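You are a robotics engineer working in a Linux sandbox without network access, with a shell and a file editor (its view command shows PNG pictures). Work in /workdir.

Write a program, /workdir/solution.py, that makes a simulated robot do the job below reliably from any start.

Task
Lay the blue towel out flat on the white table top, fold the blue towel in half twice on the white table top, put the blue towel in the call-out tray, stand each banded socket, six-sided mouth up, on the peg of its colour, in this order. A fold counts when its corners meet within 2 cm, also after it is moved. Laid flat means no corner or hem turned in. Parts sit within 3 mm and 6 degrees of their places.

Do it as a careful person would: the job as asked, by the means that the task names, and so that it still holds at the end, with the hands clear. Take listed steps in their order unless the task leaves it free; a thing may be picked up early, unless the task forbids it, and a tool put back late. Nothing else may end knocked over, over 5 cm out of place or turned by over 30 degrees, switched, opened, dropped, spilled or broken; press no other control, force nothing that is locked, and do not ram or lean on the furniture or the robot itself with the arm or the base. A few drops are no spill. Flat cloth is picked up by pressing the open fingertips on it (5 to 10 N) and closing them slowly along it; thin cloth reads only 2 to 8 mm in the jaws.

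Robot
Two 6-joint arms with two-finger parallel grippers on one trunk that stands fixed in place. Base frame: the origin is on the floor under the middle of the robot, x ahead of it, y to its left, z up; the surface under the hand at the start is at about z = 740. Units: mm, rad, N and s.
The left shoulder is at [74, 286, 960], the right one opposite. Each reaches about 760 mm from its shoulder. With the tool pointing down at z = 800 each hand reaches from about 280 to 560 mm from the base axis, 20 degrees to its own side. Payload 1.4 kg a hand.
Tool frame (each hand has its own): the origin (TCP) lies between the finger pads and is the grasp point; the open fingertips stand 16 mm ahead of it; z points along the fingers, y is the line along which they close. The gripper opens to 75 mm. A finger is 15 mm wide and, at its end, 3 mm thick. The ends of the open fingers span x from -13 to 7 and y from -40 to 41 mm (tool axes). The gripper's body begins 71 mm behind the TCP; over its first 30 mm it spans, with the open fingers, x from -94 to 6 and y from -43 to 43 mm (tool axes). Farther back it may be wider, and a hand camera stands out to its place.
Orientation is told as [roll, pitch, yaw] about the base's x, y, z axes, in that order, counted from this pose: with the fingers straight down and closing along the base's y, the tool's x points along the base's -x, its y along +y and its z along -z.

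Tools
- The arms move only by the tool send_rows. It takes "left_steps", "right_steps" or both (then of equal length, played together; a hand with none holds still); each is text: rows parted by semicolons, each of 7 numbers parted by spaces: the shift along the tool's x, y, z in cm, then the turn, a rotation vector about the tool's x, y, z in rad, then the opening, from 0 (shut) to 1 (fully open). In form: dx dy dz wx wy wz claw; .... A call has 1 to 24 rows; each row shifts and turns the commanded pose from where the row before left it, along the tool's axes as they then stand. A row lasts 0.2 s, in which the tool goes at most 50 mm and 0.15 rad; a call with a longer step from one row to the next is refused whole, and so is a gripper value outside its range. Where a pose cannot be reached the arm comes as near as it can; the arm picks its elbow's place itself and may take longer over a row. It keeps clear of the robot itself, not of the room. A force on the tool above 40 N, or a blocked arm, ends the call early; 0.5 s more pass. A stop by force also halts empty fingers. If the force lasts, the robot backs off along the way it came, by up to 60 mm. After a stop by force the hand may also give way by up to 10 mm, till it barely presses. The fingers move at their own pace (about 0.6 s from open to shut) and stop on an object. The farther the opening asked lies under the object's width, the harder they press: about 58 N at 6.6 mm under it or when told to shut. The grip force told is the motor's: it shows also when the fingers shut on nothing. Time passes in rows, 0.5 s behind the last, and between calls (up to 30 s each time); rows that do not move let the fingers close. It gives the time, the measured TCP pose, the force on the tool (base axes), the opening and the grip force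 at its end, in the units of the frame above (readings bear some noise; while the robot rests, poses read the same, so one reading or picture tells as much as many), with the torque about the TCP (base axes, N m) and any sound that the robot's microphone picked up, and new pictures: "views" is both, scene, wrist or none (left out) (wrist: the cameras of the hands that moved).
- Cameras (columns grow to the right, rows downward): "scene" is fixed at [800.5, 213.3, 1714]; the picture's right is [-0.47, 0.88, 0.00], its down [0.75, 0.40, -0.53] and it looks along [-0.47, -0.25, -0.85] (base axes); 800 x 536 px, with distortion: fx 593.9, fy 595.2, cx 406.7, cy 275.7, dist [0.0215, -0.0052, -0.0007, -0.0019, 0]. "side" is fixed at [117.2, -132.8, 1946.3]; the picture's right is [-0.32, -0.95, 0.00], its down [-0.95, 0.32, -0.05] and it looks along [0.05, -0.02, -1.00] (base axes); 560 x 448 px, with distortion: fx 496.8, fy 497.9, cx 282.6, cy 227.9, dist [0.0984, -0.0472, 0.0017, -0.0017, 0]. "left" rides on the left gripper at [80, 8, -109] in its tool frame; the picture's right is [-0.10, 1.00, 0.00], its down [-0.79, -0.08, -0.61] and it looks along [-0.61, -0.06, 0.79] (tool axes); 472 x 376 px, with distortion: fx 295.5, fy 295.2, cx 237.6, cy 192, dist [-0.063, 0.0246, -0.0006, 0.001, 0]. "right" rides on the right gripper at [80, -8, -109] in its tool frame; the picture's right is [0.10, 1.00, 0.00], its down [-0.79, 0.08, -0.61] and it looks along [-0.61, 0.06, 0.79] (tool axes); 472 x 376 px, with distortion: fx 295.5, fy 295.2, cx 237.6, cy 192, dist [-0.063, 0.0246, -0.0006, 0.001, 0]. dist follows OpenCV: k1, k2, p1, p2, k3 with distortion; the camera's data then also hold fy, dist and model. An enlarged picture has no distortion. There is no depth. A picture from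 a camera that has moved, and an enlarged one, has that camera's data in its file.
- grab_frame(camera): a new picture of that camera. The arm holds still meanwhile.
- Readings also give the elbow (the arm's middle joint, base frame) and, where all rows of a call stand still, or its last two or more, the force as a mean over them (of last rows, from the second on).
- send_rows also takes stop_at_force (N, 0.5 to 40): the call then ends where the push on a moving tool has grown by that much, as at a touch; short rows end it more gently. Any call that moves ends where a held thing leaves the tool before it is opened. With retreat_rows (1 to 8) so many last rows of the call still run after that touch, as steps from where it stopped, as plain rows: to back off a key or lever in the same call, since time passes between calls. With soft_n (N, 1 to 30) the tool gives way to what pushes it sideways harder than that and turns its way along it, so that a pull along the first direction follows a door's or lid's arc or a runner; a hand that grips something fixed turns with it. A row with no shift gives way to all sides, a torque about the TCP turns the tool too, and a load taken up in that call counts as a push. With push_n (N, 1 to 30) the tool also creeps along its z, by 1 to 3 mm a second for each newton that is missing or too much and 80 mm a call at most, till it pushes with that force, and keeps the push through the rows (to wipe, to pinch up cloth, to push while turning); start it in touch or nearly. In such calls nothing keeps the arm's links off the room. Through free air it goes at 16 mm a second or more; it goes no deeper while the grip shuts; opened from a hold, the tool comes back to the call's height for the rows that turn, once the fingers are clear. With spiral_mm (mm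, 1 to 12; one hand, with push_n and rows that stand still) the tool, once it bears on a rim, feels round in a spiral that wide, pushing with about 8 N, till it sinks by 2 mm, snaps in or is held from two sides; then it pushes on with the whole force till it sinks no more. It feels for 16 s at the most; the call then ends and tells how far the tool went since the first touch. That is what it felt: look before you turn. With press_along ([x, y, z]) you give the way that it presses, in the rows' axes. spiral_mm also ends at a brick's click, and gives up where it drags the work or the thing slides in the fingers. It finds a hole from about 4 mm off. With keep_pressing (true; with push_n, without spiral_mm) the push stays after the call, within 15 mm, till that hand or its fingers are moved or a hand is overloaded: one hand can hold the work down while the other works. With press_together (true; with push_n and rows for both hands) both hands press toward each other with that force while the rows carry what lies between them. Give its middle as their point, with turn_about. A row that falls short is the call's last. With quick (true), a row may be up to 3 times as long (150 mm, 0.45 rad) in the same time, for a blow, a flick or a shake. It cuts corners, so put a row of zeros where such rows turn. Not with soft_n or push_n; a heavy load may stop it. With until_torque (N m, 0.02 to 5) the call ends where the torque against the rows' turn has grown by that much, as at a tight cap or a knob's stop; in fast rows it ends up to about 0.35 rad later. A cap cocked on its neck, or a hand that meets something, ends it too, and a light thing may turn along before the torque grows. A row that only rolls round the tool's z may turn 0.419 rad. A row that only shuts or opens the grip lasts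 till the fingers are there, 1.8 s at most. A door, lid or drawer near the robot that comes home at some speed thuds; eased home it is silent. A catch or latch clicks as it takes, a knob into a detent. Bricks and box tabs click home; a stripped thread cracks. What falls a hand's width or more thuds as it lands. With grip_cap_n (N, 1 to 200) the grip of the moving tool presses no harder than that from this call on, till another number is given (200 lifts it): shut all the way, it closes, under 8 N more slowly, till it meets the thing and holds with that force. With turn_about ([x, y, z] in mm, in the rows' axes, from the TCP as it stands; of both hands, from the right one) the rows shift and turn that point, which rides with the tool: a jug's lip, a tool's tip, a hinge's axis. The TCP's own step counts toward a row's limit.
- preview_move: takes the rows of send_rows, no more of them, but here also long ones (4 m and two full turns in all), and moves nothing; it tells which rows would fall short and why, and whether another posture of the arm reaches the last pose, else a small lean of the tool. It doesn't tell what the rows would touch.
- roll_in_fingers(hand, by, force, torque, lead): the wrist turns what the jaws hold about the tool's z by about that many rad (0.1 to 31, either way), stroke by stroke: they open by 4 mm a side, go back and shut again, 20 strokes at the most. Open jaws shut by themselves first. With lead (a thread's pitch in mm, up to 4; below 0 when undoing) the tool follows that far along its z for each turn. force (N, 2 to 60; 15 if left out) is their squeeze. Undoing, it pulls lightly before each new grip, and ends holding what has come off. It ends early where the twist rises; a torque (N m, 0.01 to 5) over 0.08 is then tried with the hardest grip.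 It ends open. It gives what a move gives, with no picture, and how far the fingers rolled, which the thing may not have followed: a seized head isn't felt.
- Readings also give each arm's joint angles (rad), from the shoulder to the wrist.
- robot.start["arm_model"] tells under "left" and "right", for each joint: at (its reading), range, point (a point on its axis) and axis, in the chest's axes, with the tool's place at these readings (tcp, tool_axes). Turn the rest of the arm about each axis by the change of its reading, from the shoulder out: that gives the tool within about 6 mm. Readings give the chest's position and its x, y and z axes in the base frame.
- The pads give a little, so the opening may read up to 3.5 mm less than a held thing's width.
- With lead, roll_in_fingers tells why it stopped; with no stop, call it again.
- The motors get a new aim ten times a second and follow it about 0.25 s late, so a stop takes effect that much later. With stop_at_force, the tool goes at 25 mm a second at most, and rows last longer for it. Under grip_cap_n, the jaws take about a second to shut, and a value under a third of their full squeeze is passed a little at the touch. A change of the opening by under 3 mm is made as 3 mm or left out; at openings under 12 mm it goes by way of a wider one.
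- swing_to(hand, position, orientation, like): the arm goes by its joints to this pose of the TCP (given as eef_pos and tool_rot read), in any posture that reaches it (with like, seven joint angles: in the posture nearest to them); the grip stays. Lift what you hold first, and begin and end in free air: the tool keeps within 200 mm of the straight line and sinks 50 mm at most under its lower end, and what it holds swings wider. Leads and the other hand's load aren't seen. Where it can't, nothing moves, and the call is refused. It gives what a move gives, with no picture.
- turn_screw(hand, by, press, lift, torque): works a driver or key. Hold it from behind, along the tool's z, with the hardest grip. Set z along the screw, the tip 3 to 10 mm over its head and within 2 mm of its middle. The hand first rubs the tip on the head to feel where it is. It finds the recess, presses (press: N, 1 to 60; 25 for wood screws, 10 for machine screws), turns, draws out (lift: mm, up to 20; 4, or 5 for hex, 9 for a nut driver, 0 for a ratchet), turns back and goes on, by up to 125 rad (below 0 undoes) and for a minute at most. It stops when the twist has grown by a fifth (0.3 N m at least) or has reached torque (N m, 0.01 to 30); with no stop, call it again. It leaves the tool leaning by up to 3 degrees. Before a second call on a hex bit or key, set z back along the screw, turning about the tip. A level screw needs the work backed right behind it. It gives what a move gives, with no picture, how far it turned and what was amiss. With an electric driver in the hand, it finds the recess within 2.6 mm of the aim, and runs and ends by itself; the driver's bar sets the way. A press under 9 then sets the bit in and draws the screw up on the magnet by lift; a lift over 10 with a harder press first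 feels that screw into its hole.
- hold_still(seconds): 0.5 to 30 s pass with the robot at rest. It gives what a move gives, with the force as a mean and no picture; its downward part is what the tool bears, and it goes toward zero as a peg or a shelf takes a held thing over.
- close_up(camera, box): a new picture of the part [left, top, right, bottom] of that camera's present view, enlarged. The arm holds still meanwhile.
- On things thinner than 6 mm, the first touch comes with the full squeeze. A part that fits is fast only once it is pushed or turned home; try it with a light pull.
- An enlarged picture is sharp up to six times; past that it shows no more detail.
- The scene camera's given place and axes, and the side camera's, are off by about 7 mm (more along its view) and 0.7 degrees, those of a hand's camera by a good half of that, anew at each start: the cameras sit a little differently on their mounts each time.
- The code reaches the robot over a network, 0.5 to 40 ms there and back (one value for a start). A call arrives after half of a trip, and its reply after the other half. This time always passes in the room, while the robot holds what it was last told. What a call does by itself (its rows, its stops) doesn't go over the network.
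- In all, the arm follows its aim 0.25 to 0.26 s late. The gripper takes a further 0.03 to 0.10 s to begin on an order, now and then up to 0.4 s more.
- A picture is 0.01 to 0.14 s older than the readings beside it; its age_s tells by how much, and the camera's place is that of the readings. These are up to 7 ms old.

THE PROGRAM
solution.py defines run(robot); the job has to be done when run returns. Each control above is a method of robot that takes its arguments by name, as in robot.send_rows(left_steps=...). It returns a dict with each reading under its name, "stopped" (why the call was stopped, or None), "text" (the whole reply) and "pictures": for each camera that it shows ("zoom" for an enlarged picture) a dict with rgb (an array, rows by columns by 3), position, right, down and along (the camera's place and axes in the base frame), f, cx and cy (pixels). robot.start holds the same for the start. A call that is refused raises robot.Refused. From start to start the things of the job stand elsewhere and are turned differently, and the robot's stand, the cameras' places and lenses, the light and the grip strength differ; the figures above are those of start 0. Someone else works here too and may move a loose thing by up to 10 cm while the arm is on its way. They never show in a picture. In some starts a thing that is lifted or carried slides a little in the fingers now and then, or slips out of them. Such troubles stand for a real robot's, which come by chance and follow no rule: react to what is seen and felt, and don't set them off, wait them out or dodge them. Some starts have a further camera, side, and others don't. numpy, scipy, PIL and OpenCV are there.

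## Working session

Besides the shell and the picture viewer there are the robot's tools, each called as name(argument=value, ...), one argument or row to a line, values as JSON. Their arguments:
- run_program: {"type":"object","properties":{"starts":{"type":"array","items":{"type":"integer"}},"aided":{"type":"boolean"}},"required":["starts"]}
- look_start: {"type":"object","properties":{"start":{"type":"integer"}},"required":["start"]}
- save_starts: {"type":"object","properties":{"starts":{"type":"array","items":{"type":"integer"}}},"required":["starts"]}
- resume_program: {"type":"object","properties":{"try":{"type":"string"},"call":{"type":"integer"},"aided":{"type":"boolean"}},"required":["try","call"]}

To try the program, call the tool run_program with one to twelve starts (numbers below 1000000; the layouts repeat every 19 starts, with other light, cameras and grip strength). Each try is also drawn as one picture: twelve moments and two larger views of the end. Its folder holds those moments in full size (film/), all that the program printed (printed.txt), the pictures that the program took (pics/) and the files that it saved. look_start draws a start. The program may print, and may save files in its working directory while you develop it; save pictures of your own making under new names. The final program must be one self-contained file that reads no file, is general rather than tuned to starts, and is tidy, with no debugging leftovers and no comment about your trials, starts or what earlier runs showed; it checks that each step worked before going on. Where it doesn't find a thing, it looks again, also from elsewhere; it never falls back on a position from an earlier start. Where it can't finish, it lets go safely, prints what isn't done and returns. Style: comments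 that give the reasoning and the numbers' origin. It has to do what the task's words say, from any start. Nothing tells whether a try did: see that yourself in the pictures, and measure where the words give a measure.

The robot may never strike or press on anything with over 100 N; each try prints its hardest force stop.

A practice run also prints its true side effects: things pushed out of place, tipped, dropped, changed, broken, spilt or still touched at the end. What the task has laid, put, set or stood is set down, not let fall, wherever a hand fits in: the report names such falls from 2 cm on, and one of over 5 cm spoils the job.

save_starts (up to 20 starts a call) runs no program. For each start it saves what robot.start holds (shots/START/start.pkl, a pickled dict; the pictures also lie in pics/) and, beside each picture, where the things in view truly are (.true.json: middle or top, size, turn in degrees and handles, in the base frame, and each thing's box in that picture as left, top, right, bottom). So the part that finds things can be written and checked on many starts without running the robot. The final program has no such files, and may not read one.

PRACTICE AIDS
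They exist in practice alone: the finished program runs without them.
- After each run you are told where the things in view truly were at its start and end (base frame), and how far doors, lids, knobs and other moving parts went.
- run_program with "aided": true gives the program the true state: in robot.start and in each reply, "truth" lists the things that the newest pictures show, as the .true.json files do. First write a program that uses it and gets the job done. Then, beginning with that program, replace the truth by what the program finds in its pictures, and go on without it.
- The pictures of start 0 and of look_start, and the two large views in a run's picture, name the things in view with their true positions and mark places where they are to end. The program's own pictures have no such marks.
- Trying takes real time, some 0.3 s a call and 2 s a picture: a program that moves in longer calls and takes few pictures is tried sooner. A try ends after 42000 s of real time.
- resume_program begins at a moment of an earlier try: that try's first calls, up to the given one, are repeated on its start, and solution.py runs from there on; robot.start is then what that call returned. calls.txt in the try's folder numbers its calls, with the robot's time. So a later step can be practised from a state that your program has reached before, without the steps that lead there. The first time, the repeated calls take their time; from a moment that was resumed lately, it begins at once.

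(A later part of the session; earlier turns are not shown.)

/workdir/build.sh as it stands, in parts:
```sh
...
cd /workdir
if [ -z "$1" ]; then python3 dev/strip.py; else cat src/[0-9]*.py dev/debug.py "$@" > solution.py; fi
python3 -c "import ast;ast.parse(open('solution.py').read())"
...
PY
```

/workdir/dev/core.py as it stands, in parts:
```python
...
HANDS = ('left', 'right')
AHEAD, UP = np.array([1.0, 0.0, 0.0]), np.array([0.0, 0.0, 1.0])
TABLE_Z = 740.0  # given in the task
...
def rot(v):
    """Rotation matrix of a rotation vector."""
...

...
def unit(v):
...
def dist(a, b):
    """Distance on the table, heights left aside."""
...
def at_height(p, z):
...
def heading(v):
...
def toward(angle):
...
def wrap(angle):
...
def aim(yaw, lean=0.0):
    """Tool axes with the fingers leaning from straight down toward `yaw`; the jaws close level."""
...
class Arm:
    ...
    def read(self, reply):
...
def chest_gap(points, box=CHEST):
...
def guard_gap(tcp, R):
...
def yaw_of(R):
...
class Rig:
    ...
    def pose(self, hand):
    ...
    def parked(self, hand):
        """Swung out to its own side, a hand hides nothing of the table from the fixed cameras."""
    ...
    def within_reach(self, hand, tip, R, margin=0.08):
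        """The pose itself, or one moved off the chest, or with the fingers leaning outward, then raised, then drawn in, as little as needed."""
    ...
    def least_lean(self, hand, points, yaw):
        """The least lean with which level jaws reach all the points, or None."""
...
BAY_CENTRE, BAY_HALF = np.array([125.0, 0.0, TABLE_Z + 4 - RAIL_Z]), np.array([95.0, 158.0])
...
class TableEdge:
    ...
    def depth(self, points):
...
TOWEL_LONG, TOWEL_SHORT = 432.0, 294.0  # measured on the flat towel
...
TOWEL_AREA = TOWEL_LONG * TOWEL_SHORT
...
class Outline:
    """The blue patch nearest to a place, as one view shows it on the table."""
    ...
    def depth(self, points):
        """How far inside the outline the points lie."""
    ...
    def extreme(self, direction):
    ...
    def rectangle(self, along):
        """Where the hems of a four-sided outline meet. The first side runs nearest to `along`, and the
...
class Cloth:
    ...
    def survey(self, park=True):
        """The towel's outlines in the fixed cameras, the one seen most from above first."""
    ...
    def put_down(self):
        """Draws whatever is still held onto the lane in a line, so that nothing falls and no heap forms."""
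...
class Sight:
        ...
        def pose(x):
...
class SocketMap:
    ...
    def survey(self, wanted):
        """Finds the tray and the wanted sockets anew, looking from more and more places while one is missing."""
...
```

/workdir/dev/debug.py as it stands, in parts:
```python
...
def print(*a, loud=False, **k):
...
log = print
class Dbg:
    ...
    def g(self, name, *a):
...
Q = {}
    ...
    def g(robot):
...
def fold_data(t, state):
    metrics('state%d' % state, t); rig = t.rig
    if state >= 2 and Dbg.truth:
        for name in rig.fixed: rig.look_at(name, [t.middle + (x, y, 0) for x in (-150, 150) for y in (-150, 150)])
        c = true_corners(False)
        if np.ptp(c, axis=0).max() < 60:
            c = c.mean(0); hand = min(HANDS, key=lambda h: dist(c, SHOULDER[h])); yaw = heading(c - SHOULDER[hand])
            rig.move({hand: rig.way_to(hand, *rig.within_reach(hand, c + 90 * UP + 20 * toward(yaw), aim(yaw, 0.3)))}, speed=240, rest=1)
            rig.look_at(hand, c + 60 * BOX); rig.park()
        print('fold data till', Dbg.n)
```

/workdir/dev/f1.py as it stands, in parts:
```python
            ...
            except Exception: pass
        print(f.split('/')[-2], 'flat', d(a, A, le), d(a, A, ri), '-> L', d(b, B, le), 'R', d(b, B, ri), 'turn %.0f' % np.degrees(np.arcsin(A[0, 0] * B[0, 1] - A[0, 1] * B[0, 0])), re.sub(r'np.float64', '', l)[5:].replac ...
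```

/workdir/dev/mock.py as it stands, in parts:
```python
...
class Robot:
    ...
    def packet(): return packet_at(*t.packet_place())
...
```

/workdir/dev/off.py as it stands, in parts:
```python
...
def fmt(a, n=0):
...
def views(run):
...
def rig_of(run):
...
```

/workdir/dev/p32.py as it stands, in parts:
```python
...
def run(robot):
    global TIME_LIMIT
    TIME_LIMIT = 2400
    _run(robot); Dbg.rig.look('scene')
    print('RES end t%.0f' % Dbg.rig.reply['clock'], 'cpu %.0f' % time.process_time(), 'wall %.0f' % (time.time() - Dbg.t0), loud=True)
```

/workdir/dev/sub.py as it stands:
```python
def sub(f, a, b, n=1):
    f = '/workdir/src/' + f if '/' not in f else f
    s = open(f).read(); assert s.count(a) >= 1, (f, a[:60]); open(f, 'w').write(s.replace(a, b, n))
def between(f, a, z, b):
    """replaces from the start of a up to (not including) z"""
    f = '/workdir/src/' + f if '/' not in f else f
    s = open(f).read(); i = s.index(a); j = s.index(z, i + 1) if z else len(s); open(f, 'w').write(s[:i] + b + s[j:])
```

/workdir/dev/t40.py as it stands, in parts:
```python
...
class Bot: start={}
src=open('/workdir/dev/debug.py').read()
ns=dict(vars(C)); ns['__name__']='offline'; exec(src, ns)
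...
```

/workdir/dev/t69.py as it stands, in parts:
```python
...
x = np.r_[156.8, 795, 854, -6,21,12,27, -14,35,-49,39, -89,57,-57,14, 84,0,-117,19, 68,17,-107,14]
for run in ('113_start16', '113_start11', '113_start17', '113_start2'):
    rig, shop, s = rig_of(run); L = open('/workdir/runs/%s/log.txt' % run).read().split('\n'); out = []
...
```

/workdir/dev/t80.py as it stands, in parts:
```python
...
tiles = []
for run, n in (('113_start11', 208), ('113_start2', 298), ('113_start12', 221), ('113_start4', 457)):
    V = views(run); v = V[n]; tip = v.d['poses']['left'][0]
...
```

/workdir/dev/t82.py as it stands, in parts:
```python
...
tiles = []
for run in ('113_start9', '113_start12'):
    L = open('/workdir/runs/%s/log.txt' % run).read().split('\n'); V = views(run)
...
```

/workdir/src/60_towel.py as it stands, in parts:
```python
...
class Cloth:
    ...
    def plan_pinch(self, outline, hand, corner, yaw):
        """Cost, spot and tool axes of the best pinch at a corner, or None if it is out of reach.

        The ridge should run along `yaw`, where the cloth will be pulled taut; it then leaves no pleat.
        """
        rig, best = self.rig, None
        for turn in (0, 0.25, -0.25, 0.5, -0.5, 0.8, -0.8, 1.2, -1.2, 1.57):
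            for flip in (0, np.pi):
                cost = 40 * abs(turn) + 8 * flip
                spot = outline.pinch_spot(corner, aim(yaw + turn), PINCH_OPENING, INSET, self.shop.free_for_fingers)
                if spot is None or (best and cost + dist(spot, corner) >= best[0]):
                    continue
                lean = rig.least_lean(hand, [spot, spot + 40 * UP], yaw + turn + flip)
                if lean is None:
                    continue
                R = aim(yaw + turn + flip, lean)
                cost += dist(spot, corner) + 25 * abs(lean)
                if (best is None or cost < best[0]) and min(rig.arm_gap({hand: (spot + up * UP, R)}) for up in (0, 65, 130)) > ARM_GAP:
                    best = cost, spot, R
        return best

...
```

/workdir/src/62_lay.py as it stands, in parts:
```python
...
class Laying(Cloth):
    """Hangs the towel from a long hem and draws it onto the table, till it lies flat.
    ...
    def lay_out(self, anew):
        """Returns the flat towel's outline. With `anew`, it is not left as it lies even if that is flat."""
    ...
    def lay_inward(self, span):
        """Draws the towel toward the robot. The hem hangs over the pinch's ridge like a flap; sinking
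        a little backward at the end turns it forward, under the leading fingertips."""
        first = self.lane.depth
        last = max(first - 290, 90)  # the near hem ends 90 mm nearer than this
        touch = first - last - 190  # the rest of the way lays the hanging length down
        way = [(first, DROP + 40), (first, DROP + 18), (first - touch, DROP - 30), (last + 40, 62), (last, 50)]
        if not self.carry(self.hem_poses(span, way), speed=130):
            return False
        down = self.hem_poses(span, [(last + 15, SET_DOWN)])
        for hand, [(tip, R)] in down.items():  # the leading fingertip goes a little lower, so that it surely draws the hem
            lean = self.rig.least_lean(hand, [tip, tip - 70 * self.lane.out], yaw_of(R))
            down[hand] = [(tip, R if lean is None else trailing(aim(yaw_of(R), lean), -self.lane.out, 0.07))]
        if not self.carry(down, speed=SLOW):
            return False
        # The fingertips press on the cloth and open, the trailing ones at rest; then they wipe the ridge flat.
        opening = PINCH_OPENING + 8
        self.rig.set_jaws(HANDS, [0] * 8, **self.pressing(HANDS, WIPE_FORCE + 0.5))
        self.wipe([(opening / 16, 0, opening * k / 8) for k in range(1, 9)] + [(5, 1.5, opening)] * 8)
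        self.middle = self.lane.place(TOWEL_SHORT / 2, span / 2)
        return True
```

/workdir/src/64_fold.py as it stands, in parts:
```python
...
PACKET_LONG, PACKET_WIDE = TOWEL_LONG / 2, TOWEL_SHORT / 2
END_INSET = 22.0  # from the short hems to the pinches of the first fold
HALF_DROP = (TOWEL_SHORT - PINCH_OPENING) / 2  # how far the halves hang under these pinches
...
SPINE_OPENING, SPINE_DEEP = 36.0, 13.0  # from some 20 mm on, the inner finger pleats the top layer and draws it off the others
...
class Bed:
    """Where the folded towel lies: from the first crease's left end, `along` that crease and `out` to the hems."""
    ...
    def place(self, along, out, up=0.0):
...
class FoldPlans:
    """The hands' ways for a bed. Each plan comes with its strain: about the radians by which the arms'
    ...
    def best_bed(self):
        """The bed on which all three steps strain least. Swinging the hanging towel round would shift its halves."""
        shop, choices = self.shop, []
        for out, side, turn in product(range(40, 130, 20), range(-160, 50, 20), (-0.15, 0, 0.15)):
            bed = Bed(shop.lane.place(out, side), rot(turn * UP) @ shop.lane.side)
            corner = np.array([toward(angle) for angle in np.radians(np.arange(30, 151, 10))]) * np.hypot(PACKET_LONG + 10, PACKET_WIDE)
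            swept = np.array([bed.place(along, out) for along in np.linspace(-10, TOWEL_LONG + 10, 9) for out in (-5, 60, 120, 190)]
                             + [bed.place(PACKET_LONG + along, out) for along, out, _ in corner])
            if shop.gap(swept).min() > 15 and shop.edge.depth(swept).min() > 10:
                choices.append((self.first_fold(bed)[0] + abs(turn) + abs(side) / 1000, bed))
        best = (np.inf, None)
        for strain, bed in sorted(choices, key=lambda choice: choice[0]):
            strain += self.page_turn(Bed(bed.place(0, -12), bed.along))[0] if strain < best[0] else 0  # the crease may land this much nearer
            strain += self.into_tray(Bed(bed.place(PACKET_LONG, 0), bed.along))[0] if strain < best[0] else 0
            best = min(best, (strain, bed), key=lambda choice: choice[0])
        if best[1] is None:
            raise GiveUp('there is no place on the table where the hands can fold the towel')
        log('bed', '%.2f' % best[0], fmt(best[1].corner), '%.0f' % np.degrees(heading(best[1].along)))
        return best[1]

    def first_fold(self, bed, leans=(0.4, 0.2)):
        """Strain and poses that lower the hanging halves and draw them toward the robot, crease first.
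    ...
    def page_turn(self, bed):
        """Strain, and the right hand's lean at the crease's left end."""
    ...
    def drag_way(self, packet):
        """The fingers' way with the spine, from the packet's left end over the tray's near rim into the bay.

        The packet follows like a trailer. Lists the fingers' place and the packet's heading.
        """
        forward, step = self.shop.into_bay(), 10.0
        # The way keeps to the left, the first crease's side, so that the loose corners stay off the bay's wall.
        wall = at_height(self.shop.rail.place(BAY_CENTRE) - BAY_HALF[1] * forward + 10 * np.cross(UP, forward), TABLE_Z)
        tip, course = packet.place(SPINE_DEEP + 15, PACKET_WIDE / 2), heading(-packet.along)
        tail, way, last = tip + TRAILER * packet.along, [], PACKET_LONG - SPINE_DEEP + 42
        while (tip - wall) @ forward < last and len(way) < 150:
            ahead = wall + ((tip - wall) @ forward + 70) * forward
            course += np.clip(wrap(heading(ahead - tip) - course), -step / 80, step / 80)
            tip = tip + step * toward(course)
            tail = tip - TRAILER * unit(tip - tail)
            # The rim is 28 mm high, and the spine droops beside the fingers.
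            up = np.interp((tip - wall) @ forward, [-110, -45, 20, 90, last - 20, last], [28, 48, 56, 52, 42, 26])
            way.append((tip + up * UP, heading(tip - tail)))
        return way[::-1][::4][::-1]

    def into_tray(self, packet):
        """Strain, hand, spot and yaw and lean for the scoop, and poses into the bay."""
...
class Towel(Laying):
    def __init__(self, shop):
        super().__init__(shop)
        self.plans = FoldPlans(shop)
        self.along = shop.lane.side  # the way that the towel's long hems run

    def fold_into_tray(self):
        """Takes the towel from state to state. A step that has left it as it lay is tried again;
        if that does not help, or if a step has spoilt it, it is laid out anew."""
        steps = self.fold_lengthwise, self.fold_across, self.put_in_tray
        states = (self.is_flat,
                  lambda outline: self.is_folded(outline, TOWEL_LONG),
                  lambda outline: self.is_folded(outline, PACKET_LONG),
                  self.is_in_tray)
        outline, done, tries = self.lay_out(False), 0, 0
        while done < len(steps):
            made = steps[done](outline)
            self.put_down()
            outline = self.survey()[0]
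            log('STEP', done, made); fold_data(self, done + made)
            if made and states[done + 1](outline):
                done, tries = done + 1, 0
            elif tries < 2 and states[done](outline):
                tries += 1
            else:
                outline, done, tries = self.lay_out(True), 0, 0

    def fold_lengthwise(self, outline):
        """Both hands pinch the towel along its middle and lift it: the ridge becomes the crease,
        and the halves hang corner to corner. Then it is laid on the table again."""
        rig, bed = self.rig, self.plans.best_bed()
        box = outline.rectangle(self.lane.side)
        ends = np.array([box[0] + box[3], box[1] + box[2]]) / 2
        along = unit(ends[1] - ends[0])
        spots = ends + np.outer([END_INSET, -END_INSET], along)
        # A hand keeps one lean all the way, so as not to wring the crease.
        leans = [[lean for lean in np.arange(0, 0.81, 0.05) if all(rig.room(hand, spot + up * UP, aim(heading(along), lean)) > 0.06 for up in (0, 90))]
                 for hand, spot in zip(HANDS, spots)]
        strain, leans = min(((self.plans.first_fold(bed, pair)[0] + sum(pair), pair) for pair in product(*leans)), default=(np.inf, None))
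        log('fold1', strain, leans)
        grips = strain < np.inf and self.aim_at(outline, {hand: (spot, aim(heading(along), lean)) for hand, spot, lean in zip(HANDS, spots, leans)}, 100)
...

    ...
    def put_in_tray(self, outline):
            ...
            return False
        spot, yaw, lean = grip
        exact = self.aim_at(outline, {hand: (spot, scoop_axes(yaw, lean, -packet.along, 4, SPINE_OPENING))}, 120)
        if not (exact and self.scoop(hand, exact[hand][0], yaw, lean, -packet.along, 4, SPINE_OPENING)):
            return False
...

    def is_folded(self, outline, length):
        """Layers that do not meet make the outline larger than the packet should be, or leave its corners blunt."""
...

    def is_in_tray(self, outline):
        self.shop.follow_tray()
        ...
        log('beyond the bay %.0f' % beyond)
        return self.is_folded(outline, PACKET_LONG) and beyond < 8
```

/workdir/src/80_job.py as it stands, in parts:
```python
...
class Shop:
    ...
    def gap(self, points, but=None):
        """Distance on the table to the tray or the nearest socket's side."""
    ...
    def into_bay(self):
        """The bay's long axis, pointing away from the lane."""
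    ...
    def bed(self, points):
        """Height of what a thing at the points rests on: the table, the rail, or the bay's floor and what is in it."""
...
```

```bash
cd /workdir && cat src/74_handle.py
```

```text
# ----------------------------------------------------------------------------------------------
# Handling the sockets
# ----------------------------------------------------------------------------------------------

class Sockets(SocketMap):
    """`held` is a gripped socket's middle and mouth in the tool's axes, counted from the fingers' end."""

    def __init__(self, shop):
        super().__init__(shop)
        self.held, self.width = None, 0.0

    def hover(self, hand, k, yaw, lean, **how):
        """Opens the hand over a socket and inspects it."""
        rig = self.rig
        self.use(hand)
        tip, R, _ = self.grip(k, self.places[k], self.mouths[k], yaw, lean)
        pose = rig.within_reach(hand, self.over(tip, R), R, 0.03)
        rig.jaws[hand] = FULL_OPENING
        rig.move({hand: rig.way_to(hand, *pose, CARRY_Z + 25)}, speed=240, rest=1)
        if not rig.reached(hand, pose[0]):
            self.blocked.append((hand, tip, R))
            return False
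        return self.inspect(hand, k, **how)

    def examine(self, k):
        """Looks along a lying socket, so as to see into one of its ends."""
        centre, mouth, obstacles = self.places[k], self.mouths[k], self.obstacles(k)
        choices = [(cost + 3 * abs(lean - 0.3), hand, yaw, lean) for hand in HANDS for lean in LEANS[5:] for quarter in (0, 2)
                   for cost, yaw in [self.best_grip(hand, k, centre + 15 * UP, mouth, lean, 10, obstacles, quarter)] if cost < np.inf]
        return not choices or self.hover(min(choices)[1], k, *min(choices)[2:], doubt=0.0)

    def holds(self):
        rig = self.rig
        return rig.jaws[self.hand] == 0 and abs(rig.opening(self.hand) + 1.2 - self.width) < 4  # the pads give by about 1.2 mm

    def held_pose(self):
        tip, R = self.rig.pose(self.hand)
        return tip + R @ self.held[0], R @ self.held[1]

    def move(self, k, allowed):
        """Makes one move with a socket. Tells whether that went as planned; None if there is no move to make."""
        if not upright(self.mouths[k]) and not self.examine(k):
            return False
        for _ in range(3):  # what the hand's camera shows may call for another grip
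            plan, centre, mouth = self.plan(k, allowed), self.places[k], self.mouths[k]
            log('PLAN', COLOURS[k], plan and (plan[0][0], fmt(plan[0][1:], 2), fmt(plan[1][0]), fmt(plan[1][1:], 2)))
            if plan is None:
                self.doubts.append((k, centre))
                return None
            (hand, yaw, lean), (goal, last_yaw, last_lean) = plan
            if not self.hover(hand, k, yaw, lean):
                return False
            if dist(self.places[k], centre) < 8 and self.mouths[k] @ mouth > 0.95:
                break
        else:
            return False
        if not upright(mouth):
            yaw += wrap(heading(self.mouths[k]) - heading(mouth))
        if not self.take(k, yaw, lean):
            return False
        if dist(goal, self.peg(k)) < 1:
            return self.put_on_peg(k, aim(last_yaw, last_lean))
        return self.set_down(k, goal, aim(last_yaw, last_lean))

    def roomy_opening(self, k, tip, R, spares):
        obstacles = self.obstacles(k)
        return self.width + max(spares, key=lambda spare: min(self.finger_gap(tip, R, self.width + spare, obstacles), 4) + spare / 7)

    def way_up(self, tip, R):
        """Straight up from a grip, but for the bend round the chest's edge."""
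        return [self.rig.within_reach(self.hand, at_height(tip, z), R, 0.07 * (chest_gap(tip) < 100)) for z in (tip[2] + 28, self.over(tip, R)[2] - 5)]

    def take(self, k, yaw, lean):
        rig, hand, centre, mouth = self.rig, self.hand, self.places[k], self.mouths[k]
        tip, R, self.width = self.grip(k, centre, mouth, yaw, lean)
        rig.jaws[hand] = self.roomy_opening(k, tip, R, (24, 19, 14, 10, 8))
        stopped = rig.move({hand: self.way_up(tip, R)[::-1]}, speed=100, rest=1) or rig.go(hand, tip, R, speed=SLOW)
        if stopped or np.linalg.norm(rig.tip(hand) - tip) > 7:
            self.blocked.append((hand, tip, R))
        else:
            rig.set_jaws(hand, [0] * 3)
            tip, R = rig.pose(hand)
            self.held = (centre - tip) @ R * [1, 0, 1], gripped(mouth, R)
            self.width = 2 * (HALF_LENGTH if self.held[1][1] else RADII[k])
            if self.holds():
                del self.places[k]
                return True
        self.release(k)
        return False

    def release(self, k):
        rig, hand = self.rig, self.hand
        tip, R = rig.pose(hand)
        opening = max(self.roomy_opening(k, tip, R, (20, 14, 10, 6)), rig.jaws[hand])
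        rig.set_jaws(hand, [self.width + 2, opening, opening] if self.holds() else [opening] * 2)
        rig.move({hand: self.way_up(tip, R) + [rig.within_reach(hand, self.over(tip, R), R, 0.03)]}, speed=100, rest=1)

    def carry(self, k, over, R):
        """Carries the socket to over a place. If it slips out, a survey will tell where it went."""
        rig, hand = self.rig, self.hand
        tip = at_height(over, CARRY_Z + HALF_LENGTH) - R @ self.held[0]
        for _ in range(3):
            stopped = rig.move({hand: rig.way_to(hand, tip, R, tip[2])}, speed=120, rest=1)
            if not (stopped and self.holds()):
                break
        if not self.holds():
            log('SLIP', COLOURS[k], fmt(rig.tip(hand)))
            self.release(k)
        elif not rig.reached(hand, tip):
            self.blocked.append((hand, tip, R))
        return self.holds()

    def press_down(self, force, rows, **options):
        self.rig.set_jaws(self.hand, [0] * rows, push_n=force, press_along=(self.rig.axes(self.hand).T @ -UP).tolist(), **options)

    def see_held(self, k, sights, shift=np.zeros(3)):
        """Updates the socket's pose in the fingers, where it may have slid down. The sights show the hand less `shift`."""
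        (centre, axis), (tip, R) = self.held_pose(), self.rig.pose(self.hand)
        spread = np.diag([2.5, 1.0, 2.5]) @ R.T
        fits = [sights[0].refine(k, centre - shift - slid * UP, axis, spread, 0.03, helpers=sights[1:]) for slid in (0, 7)]
        score, seen, axis = fits[1] if fits[1][0] > fits[0][0] + 0.03 else fits[0]
        log('held %.2f' % score, len(sights), fmt(seen + shift - centre, 1), fmt(axis, 2))
        if score > 0.7 * FAIR_FIT:
            self.held = (seen + shift - tip) @ R, axis @ R
        return score > 0.7 * FAIR_FIT

    def set_down(self, k, goal, R):
        rig, hand = self.rig, self.hand
        if not self.carry(k, goal, R):
            return False
        centre = self.held_pose()[0]
        self.see_held(k, [Sight(rig.look_at(hand, centre + 36 * BOX), centre)])
        axis = R @ self.held[1]
        rig.go(hand, at_height(goal, TABLE_Z + resting_height(k, axis) + 7) - R @ self.held[0], R, speed=SLOW)
        self.press_down(2.0, 7)
        self.release(k)
        self.mouths[k] = UP * np.sign(axis[2]) if abs(axis[2]) > 0.8 else unit(at_height(axis, 0))
        self.places[k] = at_height(goal, TABLE_Z + resting_height(k, self.mouths[k]))
        return self.inspect(hand, k)

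    def line_up(self, k):
        """Where the fingers' end will be with the socket home, or None if socket or peg are not as they should be.

        Pictures that show both leave the arm's errors out. A leaning hand's camera sees them from the
        side and cannot tell the depth well, but then it leaves the fixed cameras a free view.
        """
        rig, hand, rail, peg = self.rig, self.hand, self.shop.rail, self.shop.rail.place(PEGS[k])
        centre, arm = self.held_pose()[0], rig.body(hand, *rig.pose(hand))
        scene = np.vstack([centre + 34 * BOX, peg + BOX * [25, 55, 0] @ rail.R.T])
        sights = [Sight(rig.look_at(hand, scene), centre)]
        shift = sights[0].agree_with(rail, peg, 60)
        if shift is None:
            return None
        for name in rig.fixed:
            if np.linalg.norm(np.cross(arm - centre, unit(rig.fixed[name].p - centre)), axis=1).min() > 35:
                sight = Sight(rig.look_at(name, scene), centre)
                sights += [sight] * (sight.agree_with(rail, peg, 90) is not None)
        seen = self.see_held(k, sights, shift)
        centre, axis = self.held_pose()
        check_held(k, peg + shift - (centre - HALF_LENGTH * axis))
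        return rig.tip(hand) + peg + shift - (centre - HALF_LENGTH * axis) if seen and axis[2] > 0.99 else None

    def put_on_peg(self, k, R):
        """Pushes the socket home. Caught on its peg's top it stands some 10 mm higher, and would topple if let go."""
        rig, hand = self.rig, self.hand
        for force in (5.0, 9.0, 14.0):
            if not self.carry(k, self.peg(k), R):
                return False
            home = self.line_up(k)
            if home is None:
                break
            for _ in range(4):  # each step makes good what the last one fell short of
                rig.go(hand, home + (PEG_HEIGHT + 7) * UP, speed=SLOW, rest=1)
                if dist(rig.tip(hand), home) < 1.2:
                    break
            rig.go(hand, home + (PEG_HEIGHT + 2) * UP, speed=SLOW)
            log('  over', fmt(rig.tip(hand) - home, 1), _)
            for options in ({}, {'spiral_mm': 4})[:1 + (force > 5)]:
                self.press_down(force, 4 if options else 10, **options)
                log('pressed', fmt(rig.tip(hand) - home, 1), options); check_one(k, self.peg(k))
                if self.holds() and rig.tip(hand)[2] < home[2] + 4:
                    self.release(k)
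                    self.places[k], self.mouths[k] = self.peg(k), UP
                    self.seated.add(k)
                    if not self.on_pegs(hand, [k]):
                        self.check_pegs()
                    return k in self.seated
        if self.holds():
            self.shop.follow_tray()
            for spot in self.free_spots(k, self.peg(k)):
                cost, yaw = self.best_grip(hand, k, spot + HALF_LENGTH * UP, UP, np.arcsin(R[:, 2] @ toward(yaw_of(R))), 8, self.obstacles(k))
                if cost < 8:
                    self.set_down(k, spot, rot([0, 0, yaw - yaw_of(R)]) @ R)
                    return False
            raise GiveUp('there is no place to set the %s socket down' % COLOURS[k])
        self.release(k)
        return False

    def work_on(self, k, done, allowed=None):
        for _ in range(6):
            if k not in self.places or done() or self.shop.out_of_time():
                return
            outcome = self.move(k, allowed)
            if outcome is None:
                return
            if not outcome:
                self.failures[k] += 1
                self.survey([k])

    def clear(self, in_the_way):
        """Moves aside the sockets whose places pass a test, which takes a place and a margin."""
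        for k in list(self.places):
            self.work_on(k, lambda: not in_the_way(self.places[k], 0), lambda spot: not in_the_way(spot, 15))

    def stand_all(self):
        """Returns the colours that are not done.

        What has fallen into the tray goes first, as it may block a peg. The rest go from the pink
        end on, as the wide sockets leave the fingers least room.
        """
        for _ in range(6):
            waiting = [k for k in range(8, -1, -1) if k not in self.seated]
            if not waiting or self.shop.out_of_time():
                break
            self.survey(waiting)
            for k in sorted(waiting, key=lambda k: k in self.places and self.shop.rail.tray_gap(self.places[k]) > 0):
                self.work_on(k, lambda: k in self.seated)
            self.check_pegs()
        return [COLOURS[k] for k in range(9) if k not in self.seated]
```

```bash
cd /workdir/dev && python3 - <<'EOF'
from sub import *
sub('64_fold.py', "END_INSET = 22.0", "# Outlines of a well-folded towel, as measured: folded once, folded twice, and lying in the bay, 4 mm nearer to the cameras.\nSTRIP, PACKET, PACKET_IN_BAY = (434.0, 145.0), (217.0, 151.0), (222.0, 152.0)\nEND_INSET = 22.0")
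sub('64_fold.py', "self.is_folded(outline, TOWEL_LONG),", "self.is_folded(outline, STRIP),")
sub('64_fold.py', "self.is_folded(outline, PACKET_LONG),", "self.is_folded(outline, PACKET),")
between('64_fold.py', "    def is_folded(self, outline, length):", "    def is_in_tray", '''    def is_folded(self, outline, size):
        """Layers that miss each other by the task's 20 mm make a side 10 mm too long; a corner turned in leaves the outline blunt."""
        box = outline.rectangle(self.along)
        over = dist(box, np.roll(box, -1, 0)) - np.tile(size, 2)
        blunt = dist(box[:, None], outline.rim).min(1)
        log('folded? over', fmt(over), 'blunt', fmt(blunt), 'area %.3f' % (outline.area / np.prod(size)))
        return np.abs(over).max() < 8.5 and blunt.max() < 16 and outline.area < 1.07 * np.prod(size)

''')
sub('64_fold.py', "self.is_folded(outline, PACKET_LONG) and beyond < 8", "self.is_folded(outline, PACKET_IN_BAY) and beyond < 8")
sub('64_fold.py', "        self.along = shop.lane.side  # the way that the towel's long hems run\n", "        self.along = shop.lane.side  # the way that the towel's long hems run\n        self.retries = 0\n")
between('64_fold.py', "        outline, done, tries = self.lay_out(False), 0, 0", "    def fold_lengthwise", '''        outline, done = self.lay_out(False), 0
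        while done < len(steps):
            made = steps[done](outline)
            self.put_down()
            outline = self.survey()[0]
            log('STEP', done, made); fold_data(self, done + made)
            if made and states[done + 1](outline):
                done, self.retries = done + 1, 0
            elif self.retries < 2 and states[done](outline):
                self.retries += 1
            else:
                outline, done, self.retries = self.lay_out(True), 0, 0

''')
sub('64_fold.py', "        spot, yaw, lean = grip\n        exact", "        spot, yaw, lean = grip\n        spot = spot + 3 * self.retries * packet.along  # a spine that got away is taken deeper\n        exact")
sub('debug.py', "    if state >= 2 and Dbg.truth:\n", "    if state >= 2 and Dbg.truth and Q.get('data'):\n")
sub('p32.py'.join(['/workdir/dev/', '']), "TIME_LIMIT = 2400", "TIME_LIMIT = 2600")
EOF
ls /workdir/src; cd /workdir && ./build.sh dev/p32.py && cd dev && cat > t83.py <<'EOF'
from off import *
import time
for run in ('113_start16', '113_start17', '113_start11', '113_start12', '113_start9', '113_start5', '113_start7'):
    rig, shop, s = rig_of(run); shop.bay_filling = 0; t = time.time(); P = FoldPlans(shop); bed = P.best_bed(); lane = shop.lane
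    k = P.into_tray(Bed(bed.place(PACKET_LONG, 0), bed.along))
    near = [[rig.least_lean(h, [p, p + 40 * UP], heading(lane.side)) for p in (lane.place(o, sd) for o in (10, 25, 40))] for h, sd in (('left', 20), ('right', 410))]
    print(run, fmt(bed.corner), '%.0f' % np.degrees(heading(bed.along)), 'f1 %.2f' % P.first_fold(bed)[0], 'turn', [P.page_turn(Bed(bed.place(0, o), bed.along))[1] for o in (-12, 0, 14)], k[1], '%.2f' % k[0], 'near', str(near).replace('np.float64', ''), '%.0fs' % (time.time() - t))
EOF
python3 t83.py | sed -E 's/(\.[0-9][0-9])[0-9]+/\1/g'
```

```text
10_geometry.py
20_view.py
30_rig.py
40_rail.py
45_table.py
50_outline.py
60_towel.py
62_lay.py
64_fold.py
70_sight.py
72_sockets.py
74_handle.py
80_job.py
113_start16 [295,-140,740] -90 f1 0.20 turn [0.0, 0.0, 0.0] right 0.91 near [[None, None, (0.05)], [(0.0), (0.0), (0.0)]] 3s
113_start17 [273,-132,740] -84 f1 0.12 turn [0.0, 0.0, 0.0] right 1.03 near [[None, None, (0.1)], [(0.0), (0.0), (0.0)]] 3s
113_start11 [275,120,740] -90 f1 0.00 turn [0.0, 0.1, 0.1] left 0.19 near [[None, None, None], [None, None, (0.0)]] 18s
113_start12 [275,100,740] -90 f1 0.00 turn [0.0, 0.0, 0.1] left 0.16 near [[None, None, None], [None, None, None]] 14s
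113_start9 [257,-166,740] -96 f1 0.23 turn [0.0, 0.0, 0.0] right 1.65 near [[None, None, None], [(0.0), (0.0), (0.0)]] 5s
113_start5 [255,-190,740] -90 f1 0.27 turn [0.0, 0.0, 0.0] right 1.25 near [[None, None, None], [(0.0), (0.0), (0.0)]] 1sTraceback (most recent call last):
  File "<stdin>", line 31, in <module>
  File "/workdir/dev/sub.py", line 3, in sub
    s = open(f).read(); assert s.count(a) >= 1, (f, a[:60]); open(f, 'w').write(s.replace(a, b, n))
        ~~~~^^^
FileNotFoundError: [Errno 2] No such file or directory: '/workdir/src/debug.py'
Traceback (most recent call last):
  File "/workdir/dev/t83.py", line 4, in <module>
    rig, shop, s = rig_of(run); shop.bay_filling = 0; t = time.time(); P = FoldPlans(shop); bed = P.best_bed(); lane = shop.lane
                                                                                                  ~~~~~~~~~~^^
  File "/workdir/dev/core.py", line 1659, in best_bed
    raise GiveUp('there is no place on the table where the hands can fold the towel')
core.GiveUp: there is no place on the table where the hands can fold the towel
```

```bash
cd /workdir/dev && python3 - <<'EOF'
from sub import *
sub('/workdir/dev/debug.py', "    if state >= 2 and Dbg.truth:\n", "    if state >= 2 and Dbg.truth and Q.get('data'):\n")
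sub('/workdir/dev/p32.py', "TIME_LIMIT = 2400", "TIME_LIMIT = 2600")
EOF
cat > t84.py <<'EOF'
from off import *
rig, shop, s = rig_of(sys.argv[1]); shop.bay_filling = 0; P = FoldPlans(shop); lane = shop.lane
print(fmt(lane.origin), fmt(lane.out, 2), lane.depth, {k: fmt(p[:2]) for k, p in shop.sockets.items()})
for out, side, turn in product(range(40, 130, 10), range(-160, 50, 20), (-0.15, 0, 0.15)):
    bed = Bed(shop.lane.place(out, side), rot(turn * UP) @ shop.lane.side)
    corner = np.array([toward(angle) for angle in np.radians(np.arange(30, 151, 10))]) * np.hypot(PACKET_LONG + 10, PACKET_WIDE)
    swept = np.array([bed.place(along, out) for along in np.linspace(-10, TOWEL_LONG + 10, 9) for out in (-5, 60, 120, 190)] + [bed.place(PACKET_LONG + along, out) for along, out, _ in corner])
    if shop.gap(swept).min() > 5 and shop.edge.depth(swept).min() > 10:
        f = P.first_fold(bed)[0]
        if f < np.inf: print(out, side, turn, 'gap %.0f' % shop.gap(swept).min(), 'f1 %.2f' % f, [P.page_turn(Bed(bed.place(0, o), bed.along))[1] for o in (-12, 0)], '%.2f' % P.into_tray(Bed(bed.place(PACKET_LONG, 0), bed.along))[0])
EOF
python3 t84.py 113_start7 | head -50; for s in 2 3 4 5 7 9 11 12 16 17; do grep -B3 "^RES flat" ../runs/113_start$s/log.txt | grep towel | awk '{print $2}' | python3 -c "
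import sys
for l in sys.stdin: print(sorted(c[0] for c in eval(l))[:2], end=' ')"; done
```

```text
[195,-170,742] [1.0,-0.1,0.0] 359.0 {5: '[577,219]', 2: '[300,-58]', 4: '[568,163]', 8: '[658,211]', 0: '[433,9]', 6: '[489,117]', 3: '[517,66]', 1: '[426,-39]', 7: '[265,-84]'}
40 -80 0 gap 12 f1 0.07 [None, None] inf
40 -80 0.15 gap 10 f1 0.02 [None, 0.0] inf
40 -60 0 gap 21 f1 0.08 [None, None] inf
40 -60 0.15 gap 22 f1 0.05 [None, 0.0] inf
40 -40 0 gap 36 f1 0.13 [None, -0.2] inf
40 -40 0.15 gap 36 f1 0.08 [None, 0.0] inf
40 -20 0 gap 54 f1 0.18 [None, None] inf
40 -20 0.15 gap 51 f1 0.13 [None, None] inf
40 0 0 gap 73 f1 0.23 [None, None] inf
40 0 0.15 gap 69 f1 0.18 [None, None] inf
40 20 0.15 gap 87 f1 0.23 [None, None] inf
40 40 0.15 gap 106 f1 0.28 [None, None] inf
50 -100 0 gap 7 f1 0.05 [None, None] inf
50 -60 0 gap 14 f1 0.10 [None, None] inf
50 -60 0.15 gap 15 f1 0.07 [0.0, 0.0] inf
50 -40 0 gap 32 f1 0.15 [-0.4, 0.0] inf
50 -40 0.15 gap 33 f1 0.08 [None, 0.0] inf
50 -20 0 gap 51 f1 0.18 [None, 0.0] inf
50 -20 0.15 gap 52 f1 0.13 [None, 0.0] inf
50 0 -0.15 gap 69 f1 0.27 [None, 0.0] inf
50 0 0 gap 70 f1 0.23 [None, 0.0] inf
50 0 0.15 gap 70 f1 0.18 [None, 0.0] inf
50 20 -0.15 gap 89 f1 0.32 [None, 0.0] inf
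50 20 0 gap 90 f1 0.28 [None, 0.0] inf
50 20 0.15 gap 86 f1 0.25 [None, 0.0] inf
50 40 0 gap 110 f1 0.33 [None, -0.2] inf
50 40 0.15 gap 101 f1 0.33 [None, 0.0] inf
60 -60 -0.15 gap 9 f1 0.17 [None, None] inf
60 -60 0 gap 10 f1 0.13 [None, None] inf
60 -60 0.15 gap 11 f1 0.08 [0.0, 0.0] inf
60 -40 -0.15 gap 28 f1 0.20 [None, None] inf
60 -40 0 gap 29 f1 0.17 [0.0, 0.0] inf
60 -40 0.15 gap 30 f1 0.12 [0.0, 0.0] inf
60 -20 -0.15 gap 48 f1 0.23 [0.0, 0.0] inf
60 -20 0 gap 49 f1 0.20 [0.0, 0.0] inf
60 -20 0.15 gap 48 f1 0.17 [0.0, 0.0] inf
60 0 -0.15 gap 68 f1 0.28 [0.0, 0.0] inf
60 0 0 gap 69 f1 0.25 [0.0, 0.0] inf
60 0 0.15 gap 64 f1 0.23 [0.0, 0.0] inf
60 20 -0.15 gap 88 f1 0.33 [-0.1, 0.0] inf
60 20 0 gap 89 f1 0.30 [-0.1, 0.0] inf
60 20 0.15 gap 79 f1 0.30 [0.0, 0.0] inf
60 40 0 gap 109 f1 0.38 [-0.4, 0.0] inf
60 40 0.15 gap 95 f1 0.37 [0.5, 0.0] inf
70 -60 -0.15 gap 9 f1 0.18 [None, None] inf
70 -60 0 gap 9 f1 0.15 [None, 0.0] inf
70 -60 0.15 gap 10 f1 0.10 [0.0, 0.0] inf
70 -40 -0.15 gap 29 f1 0.22 [None, None] inf
70 -40 0 gap 29 f1 0.18 [0.0, 0.0] inf
[231, 235] [151, 223] [246, 256] [240, 264] [193, 198] [148, 196] [148, 186] [167, 201] [223, 241] [210, 244] [233, 245] [202, 228] [237, 273] 
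```

```bash
cd /workdir/dev && cat > t85.py <<'EOF'
"""packet's corners in the bay: clearance to the near wall and to the side walls"""
from off import *
for b in sys.argv[1:]:
  for d in sorted(glob.glob('/workdir/runs/%s_start*' % b), key=lambda d: int(d.split('start')[1])):
    L = open(d + '/log.txt').read().split('\n')
    for i, l in enumerate(L):
        if l.startswith('     towel'): c = np.array(eval(l.split()[1]), float)
        if l.startswith('into tray'): k = l
        if l.startswith('RES state3'):
            rig, shop, s = rig_of(d.split('/')[-1]); f = shop.into_bay(); u = c - shop.rail.place(BAY_CENTRE)
            print(d.split('/')[-1], k, 'tail', fmt(u @ f + BAY_HALF[1]), 'side', fmt(BAY_HALF[0] + u @ np.cross(UP, f)))
EOF
python3 t85.py 113
```

```text
113_start2 into tray left 0.18 0.0 tail [49,51,46,76] side [43,39,43,39]
113_start3 into tray right 1.22 0.0 tail [68,72,59,65] side [16,13,9,9]
113_start4 into tray left 0.30 0.0 tail [45,47,46,48] side [38,41,43,48]
113_start5 into tray right 1.11 0.0 tail [81,81,81,80] side [6,6,7,8]
113_start7 into tray right 1.68 0.0 tail [81,84,78,80] side [45,46,40,43]
113_start9 into tray right 1.50 0.0 tail [83,85,83,84] side [35,39,32,35]
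113_start11 into tray left 0.17 0.0 tail [44,77,49,54] side [43,35,40,35]
113_start12 into tray left 0.35 0.1 tail [55,91,59,60] side [54,59,59,54]
113_start16 into tray right 0.86 0.0 tail [66,84,74,78] side [-2,5,11,9]
113_start16 into tray right 0.89 0.0 tail [59,85,65,71] side [6,15,16,15]
113_start17 into tray right 0.90 0.0 tail [70,77,61,66] side [10,9,11,8]
```

```bash
cd /workdir/dev && cat > t86.py <<'EOF'
from off import *
print(BAY_HALF)
for run in ['113_start%d' % n for n in (2, 4, 11, 12, 3, 5, 7, 9, 16, 17)]:
    L = open('/workdir/runs/%s/log.txt' % run).read().split('\n'); rig, shop, s = rig_of(run); P = FoldPlans(shop); f = shop.into_bay(); left = np.cross(UP, f)
    for i, l in enumerate(L):
        if l.startswith('fold2'): w = l.split(); bed = Bed(np.array(eval(w[1]), float), toward(np.radians(float(w[2]))))
        if l.startswith('     towel'): c = np.array(eval(l.split()[1]), float)
        if l.startswith('RES state3'): n = int(l.split()[3][1:]); k = c
    way = P.drag_way(Bed(bed.place(PACKET_LONG, 0), bed.along)); tip, course = way[-1]; mid = shop.rail.place(BAY_CENTRE)
    V = views(run); o = max((Outline(V[j], mid, 300, shop.rail.covers) for j in (n - 1, n)), key=lambda o: -unit(o.view.p - mid)[2] if o.found else -1); box = o.rectangle(-f)
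    print(run, 'start off %.0f hdg %.2f' % ((way[0][0] - mid) @ left, wrap(heading(-bed.along) - heading(f))), 'model: tip %.0f tail %.0f' % ((tip - mid) @ left, (tip - 203 * toward(course) - mid) @ left),
          'seen: spine %.0f tail %.0f' % (((box[0] + box[3]) / 2 - mid) @ left, ((box[1] + box[2]) / 2 - mid) @ left), 'along', fmt((box[:2] - mid) @ f))
EOF
python3 t86.py
```

```text
[ 95. 158.]
113_start2 start off 125 hdg 0.16 model: tip 10 tail 14 seen: spine -1 tail 20 along [108,-104]
113_start4 start off 131 hdg 0.18 model: tip 10 tail 14 seen: spine 15 tail 22 along [102,-115]
113_start11 start off 126 hdg 0.18 model: tip 10 tail 14 seen: spine 5 tail 17 along [108,-108]
113_start12 start off 140 hdg 0.09 model: tip 10 tail 14 seen: spine 14 tail 29 along [144,-85]
113_start3 start off 29 hdg 0.66 model: tip 10 tail 10 seen: spine 2 tail -13 along [100,-116]
113_start5 start off 41 hdg 0.79 model: tip 10 tail 11 seen: spine -2 tail -13 along [119,-98]
113_start7 start off 61 hdg 0.71 model: tip 10 tail 11 seen: spine -14 tail 21 along [147,-68]
113_start9 start off 34 hdg 0.68 model: tip 10 tail 10 seen: spine -15 tail 11 along [163,-59]
113_start16 start off 83 hdg 0.01 model: tip 10 tail 14 seen: spine 4 tail -11 along [102,-113]
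113_start17 start off 99 hdg 0.08 model: tip 10 tail 15 seen: spine 19 tail -12 along [104,-116]
```

```bash
cd /workdir/dev && python3 - <<'EOF'
from sub import *
sub('64_fold.py', "PACKET_LONG - SPINE_DEEP + 42", "PACKET_LONG - SPINE_DEEP + 20")
sub('64_fold.py', "forward + 10 * np.cross(UP, forward), TABLE_Z)", "forward + 8 * np.cross(UP, forward), TABLE_Z)")
sub('64_fold.py', "product(range(40, 130, 20), range(-160, 50, 20)", "product(range(45, 130, 15), range(-160, 50, 20)")
sub('60_towel.py', '''                lean = rig.least_lean(hand, [spot, spot + 40 * UP], yaw + turn + flip)
                if lean is None:
                    continue
''', '''                # Next to the chest, the pinch has to go deeper into the cloth.
                spot = spot + AHEAD * next((ahead for ahead in range(0, 41, 4) if guard_gap(
                    spot + ahead * AHEAD + 16 * UP, aim(yaw + turn + flip)) > 12), 0)
                lean = rig.least_lean(hand, [spot, spot + 40 * UP], yaw + turn + flip)
                if lean is None:
                    continue
''')
sub('62_lay.py', "[tip, tip - 70 * self.lane.out]", "[tip, tip - 50 * self.lane.out]")
EOF
cd .. && ./build.sh dev/p32.py && cd dev && python3 t83.py | sed -E 's/(\.[0-9][0-9])[0-9]+/\1/g; s/ near.*\]\]//' && cat > t87.py <<'EOF'
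"""near-hem pinch plans on flat outlines"""
from off import *
for run in ['113_start%d' % n for n in (2, 3, 4, 5, 7, 9, 11, 12, 14, 16, 17)]:
    L = open('/workdir/runs/%s/log.txt' % run).read().split('\n'); rig, shop, s = rig_of(run); V = views(run); lane = shop.lane; t = Laying(shop); shop.bay_filling = 0
    rig.pose = lambda h: rig.parked(h); done = 0
    for i, l in enumerate(L):
        if l.startswith('flat?') and float(l.split()[5]) > 0.94 and done < 2:
            n = int(L[i - 2].split()[2]); mid = lane.place(150, 216); done += 1
            o = min((Outline(V[j], mid, 440, shop.rail.covers) for j in (n - 1, n)), key=lambda o: abs(o.area / TOWEL_AREA - float(l.split()[5])))
            ends = [o.extreme(-lane.out + way * lane.side) for way in (-1, 1)]; yaw = heading(ends[1] - ends[0])
            G = [t.plan_pinch(o, h, e, yaw) for h, e in zip(HANDS, ends)]
            print(run[9:], ' | '.join('%s %s' % (fmt(e[:2]), g and 'in %s turn %.2f lean %.2f' % (fmt((g[1] - e)[:2]), wrap(yaw_of(g[2]) - yaw), np.arccos(-g[2][2, 2]))) for e, g in zip(ends, G)))
EOF
python3 t87.py
```

```text
113_start16 [285,-140,740] -90 f1 0.18 turn [0.0, 0.0, 0.0] right 0.97 3s
113_start17 [312,-128,740] -84 f1 0.23 turn [0.0, 0.1, 0.2] right 0.85 4s
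113_start11 [270,100,740] -90 f1 0.00 turn [0.0, 0.0, 0.0] left 0.20 21s
113_start12 [270,100,740] -90 f1 0.00 turn [0.0, 0.0, 0.1] left 0.21 19s
113_start9 [257,-166,740] -96 f1 0.23 turn [0.0, 0.0, 0.0] right 1.20 5s
113_start5 [270,-190,740] -90 f1 0.30 turn [0.0, 0.0, 0.0] right 1.12 2s
113_start7 [257,-156,740] -96 f1 0.20 turn [0.0, 0.0, 0.0] right 1.22 6s
2 [232,23] in [32,-14] turn 0.00 lean 0.00 | [235,-405] in [32,22] turn 0.00 lean 0.00
3 [226,-185] in [32,-22] turn 0.00 lean 0.25 | [153,-598] in [36,10] turn 0.00 lean 0.00
4 [247,6] in [34,-18] turn 0.00 lean 0.00 | [253,-425] in [32,16] turn 0.00 lean 0.00
4 [257,4] in [34,-18] turn 0.00 lean 0.00 | [276,-429] in [30,18] turn 0.00 lean 0.00
5 [200,-248] in [44,-16] turn 0.00 lean 0.45 | [198,-662] in [34,16] turn 0.00 lean 0.00
5 [200,-248] in [46,-18] turn 0.00 lean 0.45 | [196,-677] in [34,16] turn 0.00 lean 0.00
7 [197,-149] in [56,-22] turn 0.00 lean 0.10 | [149,-578] in [36,12] turn 0.00 lean 0.00
7 [197,-149] in [54,-22] turn 0.00 lean 0.15 | [148,-577] in [36,10] turn 0.00 lean 0.00
9 [200,-172] in [50,-18] turn 0.00 lean 0.20 | [161,-591] in [36,12] turn 0.00 lean 0.00
9 [186,-158] in [64,-20] turn 0.00 lean 0.15 | [148,-592] in [36,14] turn 0.00 lean 0.00
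11 [222,20] in [34,-14] turn 0.00 lean 0.00 | [242,-413] in [32,20] turn 0.00 lean 0.00
12 [236,27] in [30,-18] turn 0.00 lean 0.00 | [210,-387] in [36,20] turn 0.25 lean 0.00
12 [238,35] in [32,-14] turn 0.00 lean 0.00 | [210,-387] in [36,20] turn 0.25 lean 0.00
14 [175,61] in [70,-30] turn 0.00 lean 0.00 | [176,-365] in [68,14] turn 0.00 lean 0.00
14 [175,61] in [70,-28] turn 0.00 lean 0.00 | [176,-365] in [68,14] turn 0.00 lean 0.00
16 [234,-133] in [34,-16] turn 0.00 lean 0.05 | [248,-566] in [32,20] turn 0.00 lean 0.00
16 [229,-133] in [28,-20] turn 0.00 lean 0.05 | [243,-558] in [32,24] turn 0.00 lean 0.00
17 [238,-151] in [36,-12] turn 0.00 lean 0.10 | [275,-573] in [32,18] turn 0.00 lean 0.00
```

```bash
cd /workdir/dev && python3 - <<'EOF'
from sub import *
between('60_towel.py', "                # Next to the chest, the pinch has to go deeper", "                R = aim(yaw + turn + flip, lean)", '''                deeper = spot + np.outer(range(0, 41 if chest_gap(spot) < 110 else 1, 10), AHEAD)  # next to the chest, it may have to be
                spot, lean = next(((spot, lean) for spot in deeper
                                   for lean in [rig.least_lean(hand, [spot, spot + 40 * UP], yaw + turn + flip)] if lean is not None), (None, None))
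                if spot is None:
                    continue
''')
between('60_towel.py', "        if exact is None or dist(exact, spot) > max(30", "    def pinch_corners", '''        pose = exact is not None and self.rig.within_reach(hand, at_height(exact, self.shop.bed(exact)), R, margin=0.04)
        return pose if pose and dist(pose[0], spot) < max(30, 0.65 * opening) else None

''')
EOF
cd .. && ./build.sh dev/p32.py && cd dev && python3 t87.py | cut -c1-110 | sed -n '5,15p'
```

```text
5 [200,-248] in [46,-16] turn 0.00 lean 0.45 | [198,-662] in [34,16] turn 0.00 lean 0.00
5 [200,-248] in [44,-18] turn 0.00 lean 0.45 | [196,-677] in [34,16] turn 0.00 lean 0.00
7 [197,-149] in [52,-22] turn 0.00 lean 0.35 | [149,-578] in [36,12] turn 0.00 lean 0.00
7 [197,-149] in [50,-22] turn 0.00 lean 0.45 | [148,-577] in [36,10] turn 0.00 lean 0.00
9 [200,-172] in [44,-18] turn 0.00 lean 0.20 | [161,-591] in [36,12] turn 0.00 lean 0.00
9 [186,-158] in [52,-20] turn 0.00 lean 0.40 | [148,-592] in [36,14] turn 0.00 lean 0.00
11 [222,20] in [34,-14] turn 0.00 lean 0.00 | [242,-413] in [32,20] turn 0.00 lean 0.00
12 [236,27] in [30,-18] turn 0.00 lean 0.00 | [210,-387] in [44,14] turn 0.00 lean 0.00
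12 [238,35] in [32,-14] turn 0.00 lean 0.00 | [210,-387] in [44,14] turn 0.00 lean 0.00
14 [175,61] in [70,-30] turn 0.00 lean 0.00 | [176,-365] in [72,14] turn 0.00 lean 0.00
14 [175,61] in [70,-28] turn 0.00 lean 0.00 | [176,-365] in [72,14] turn 0.00 lean 0.00
```

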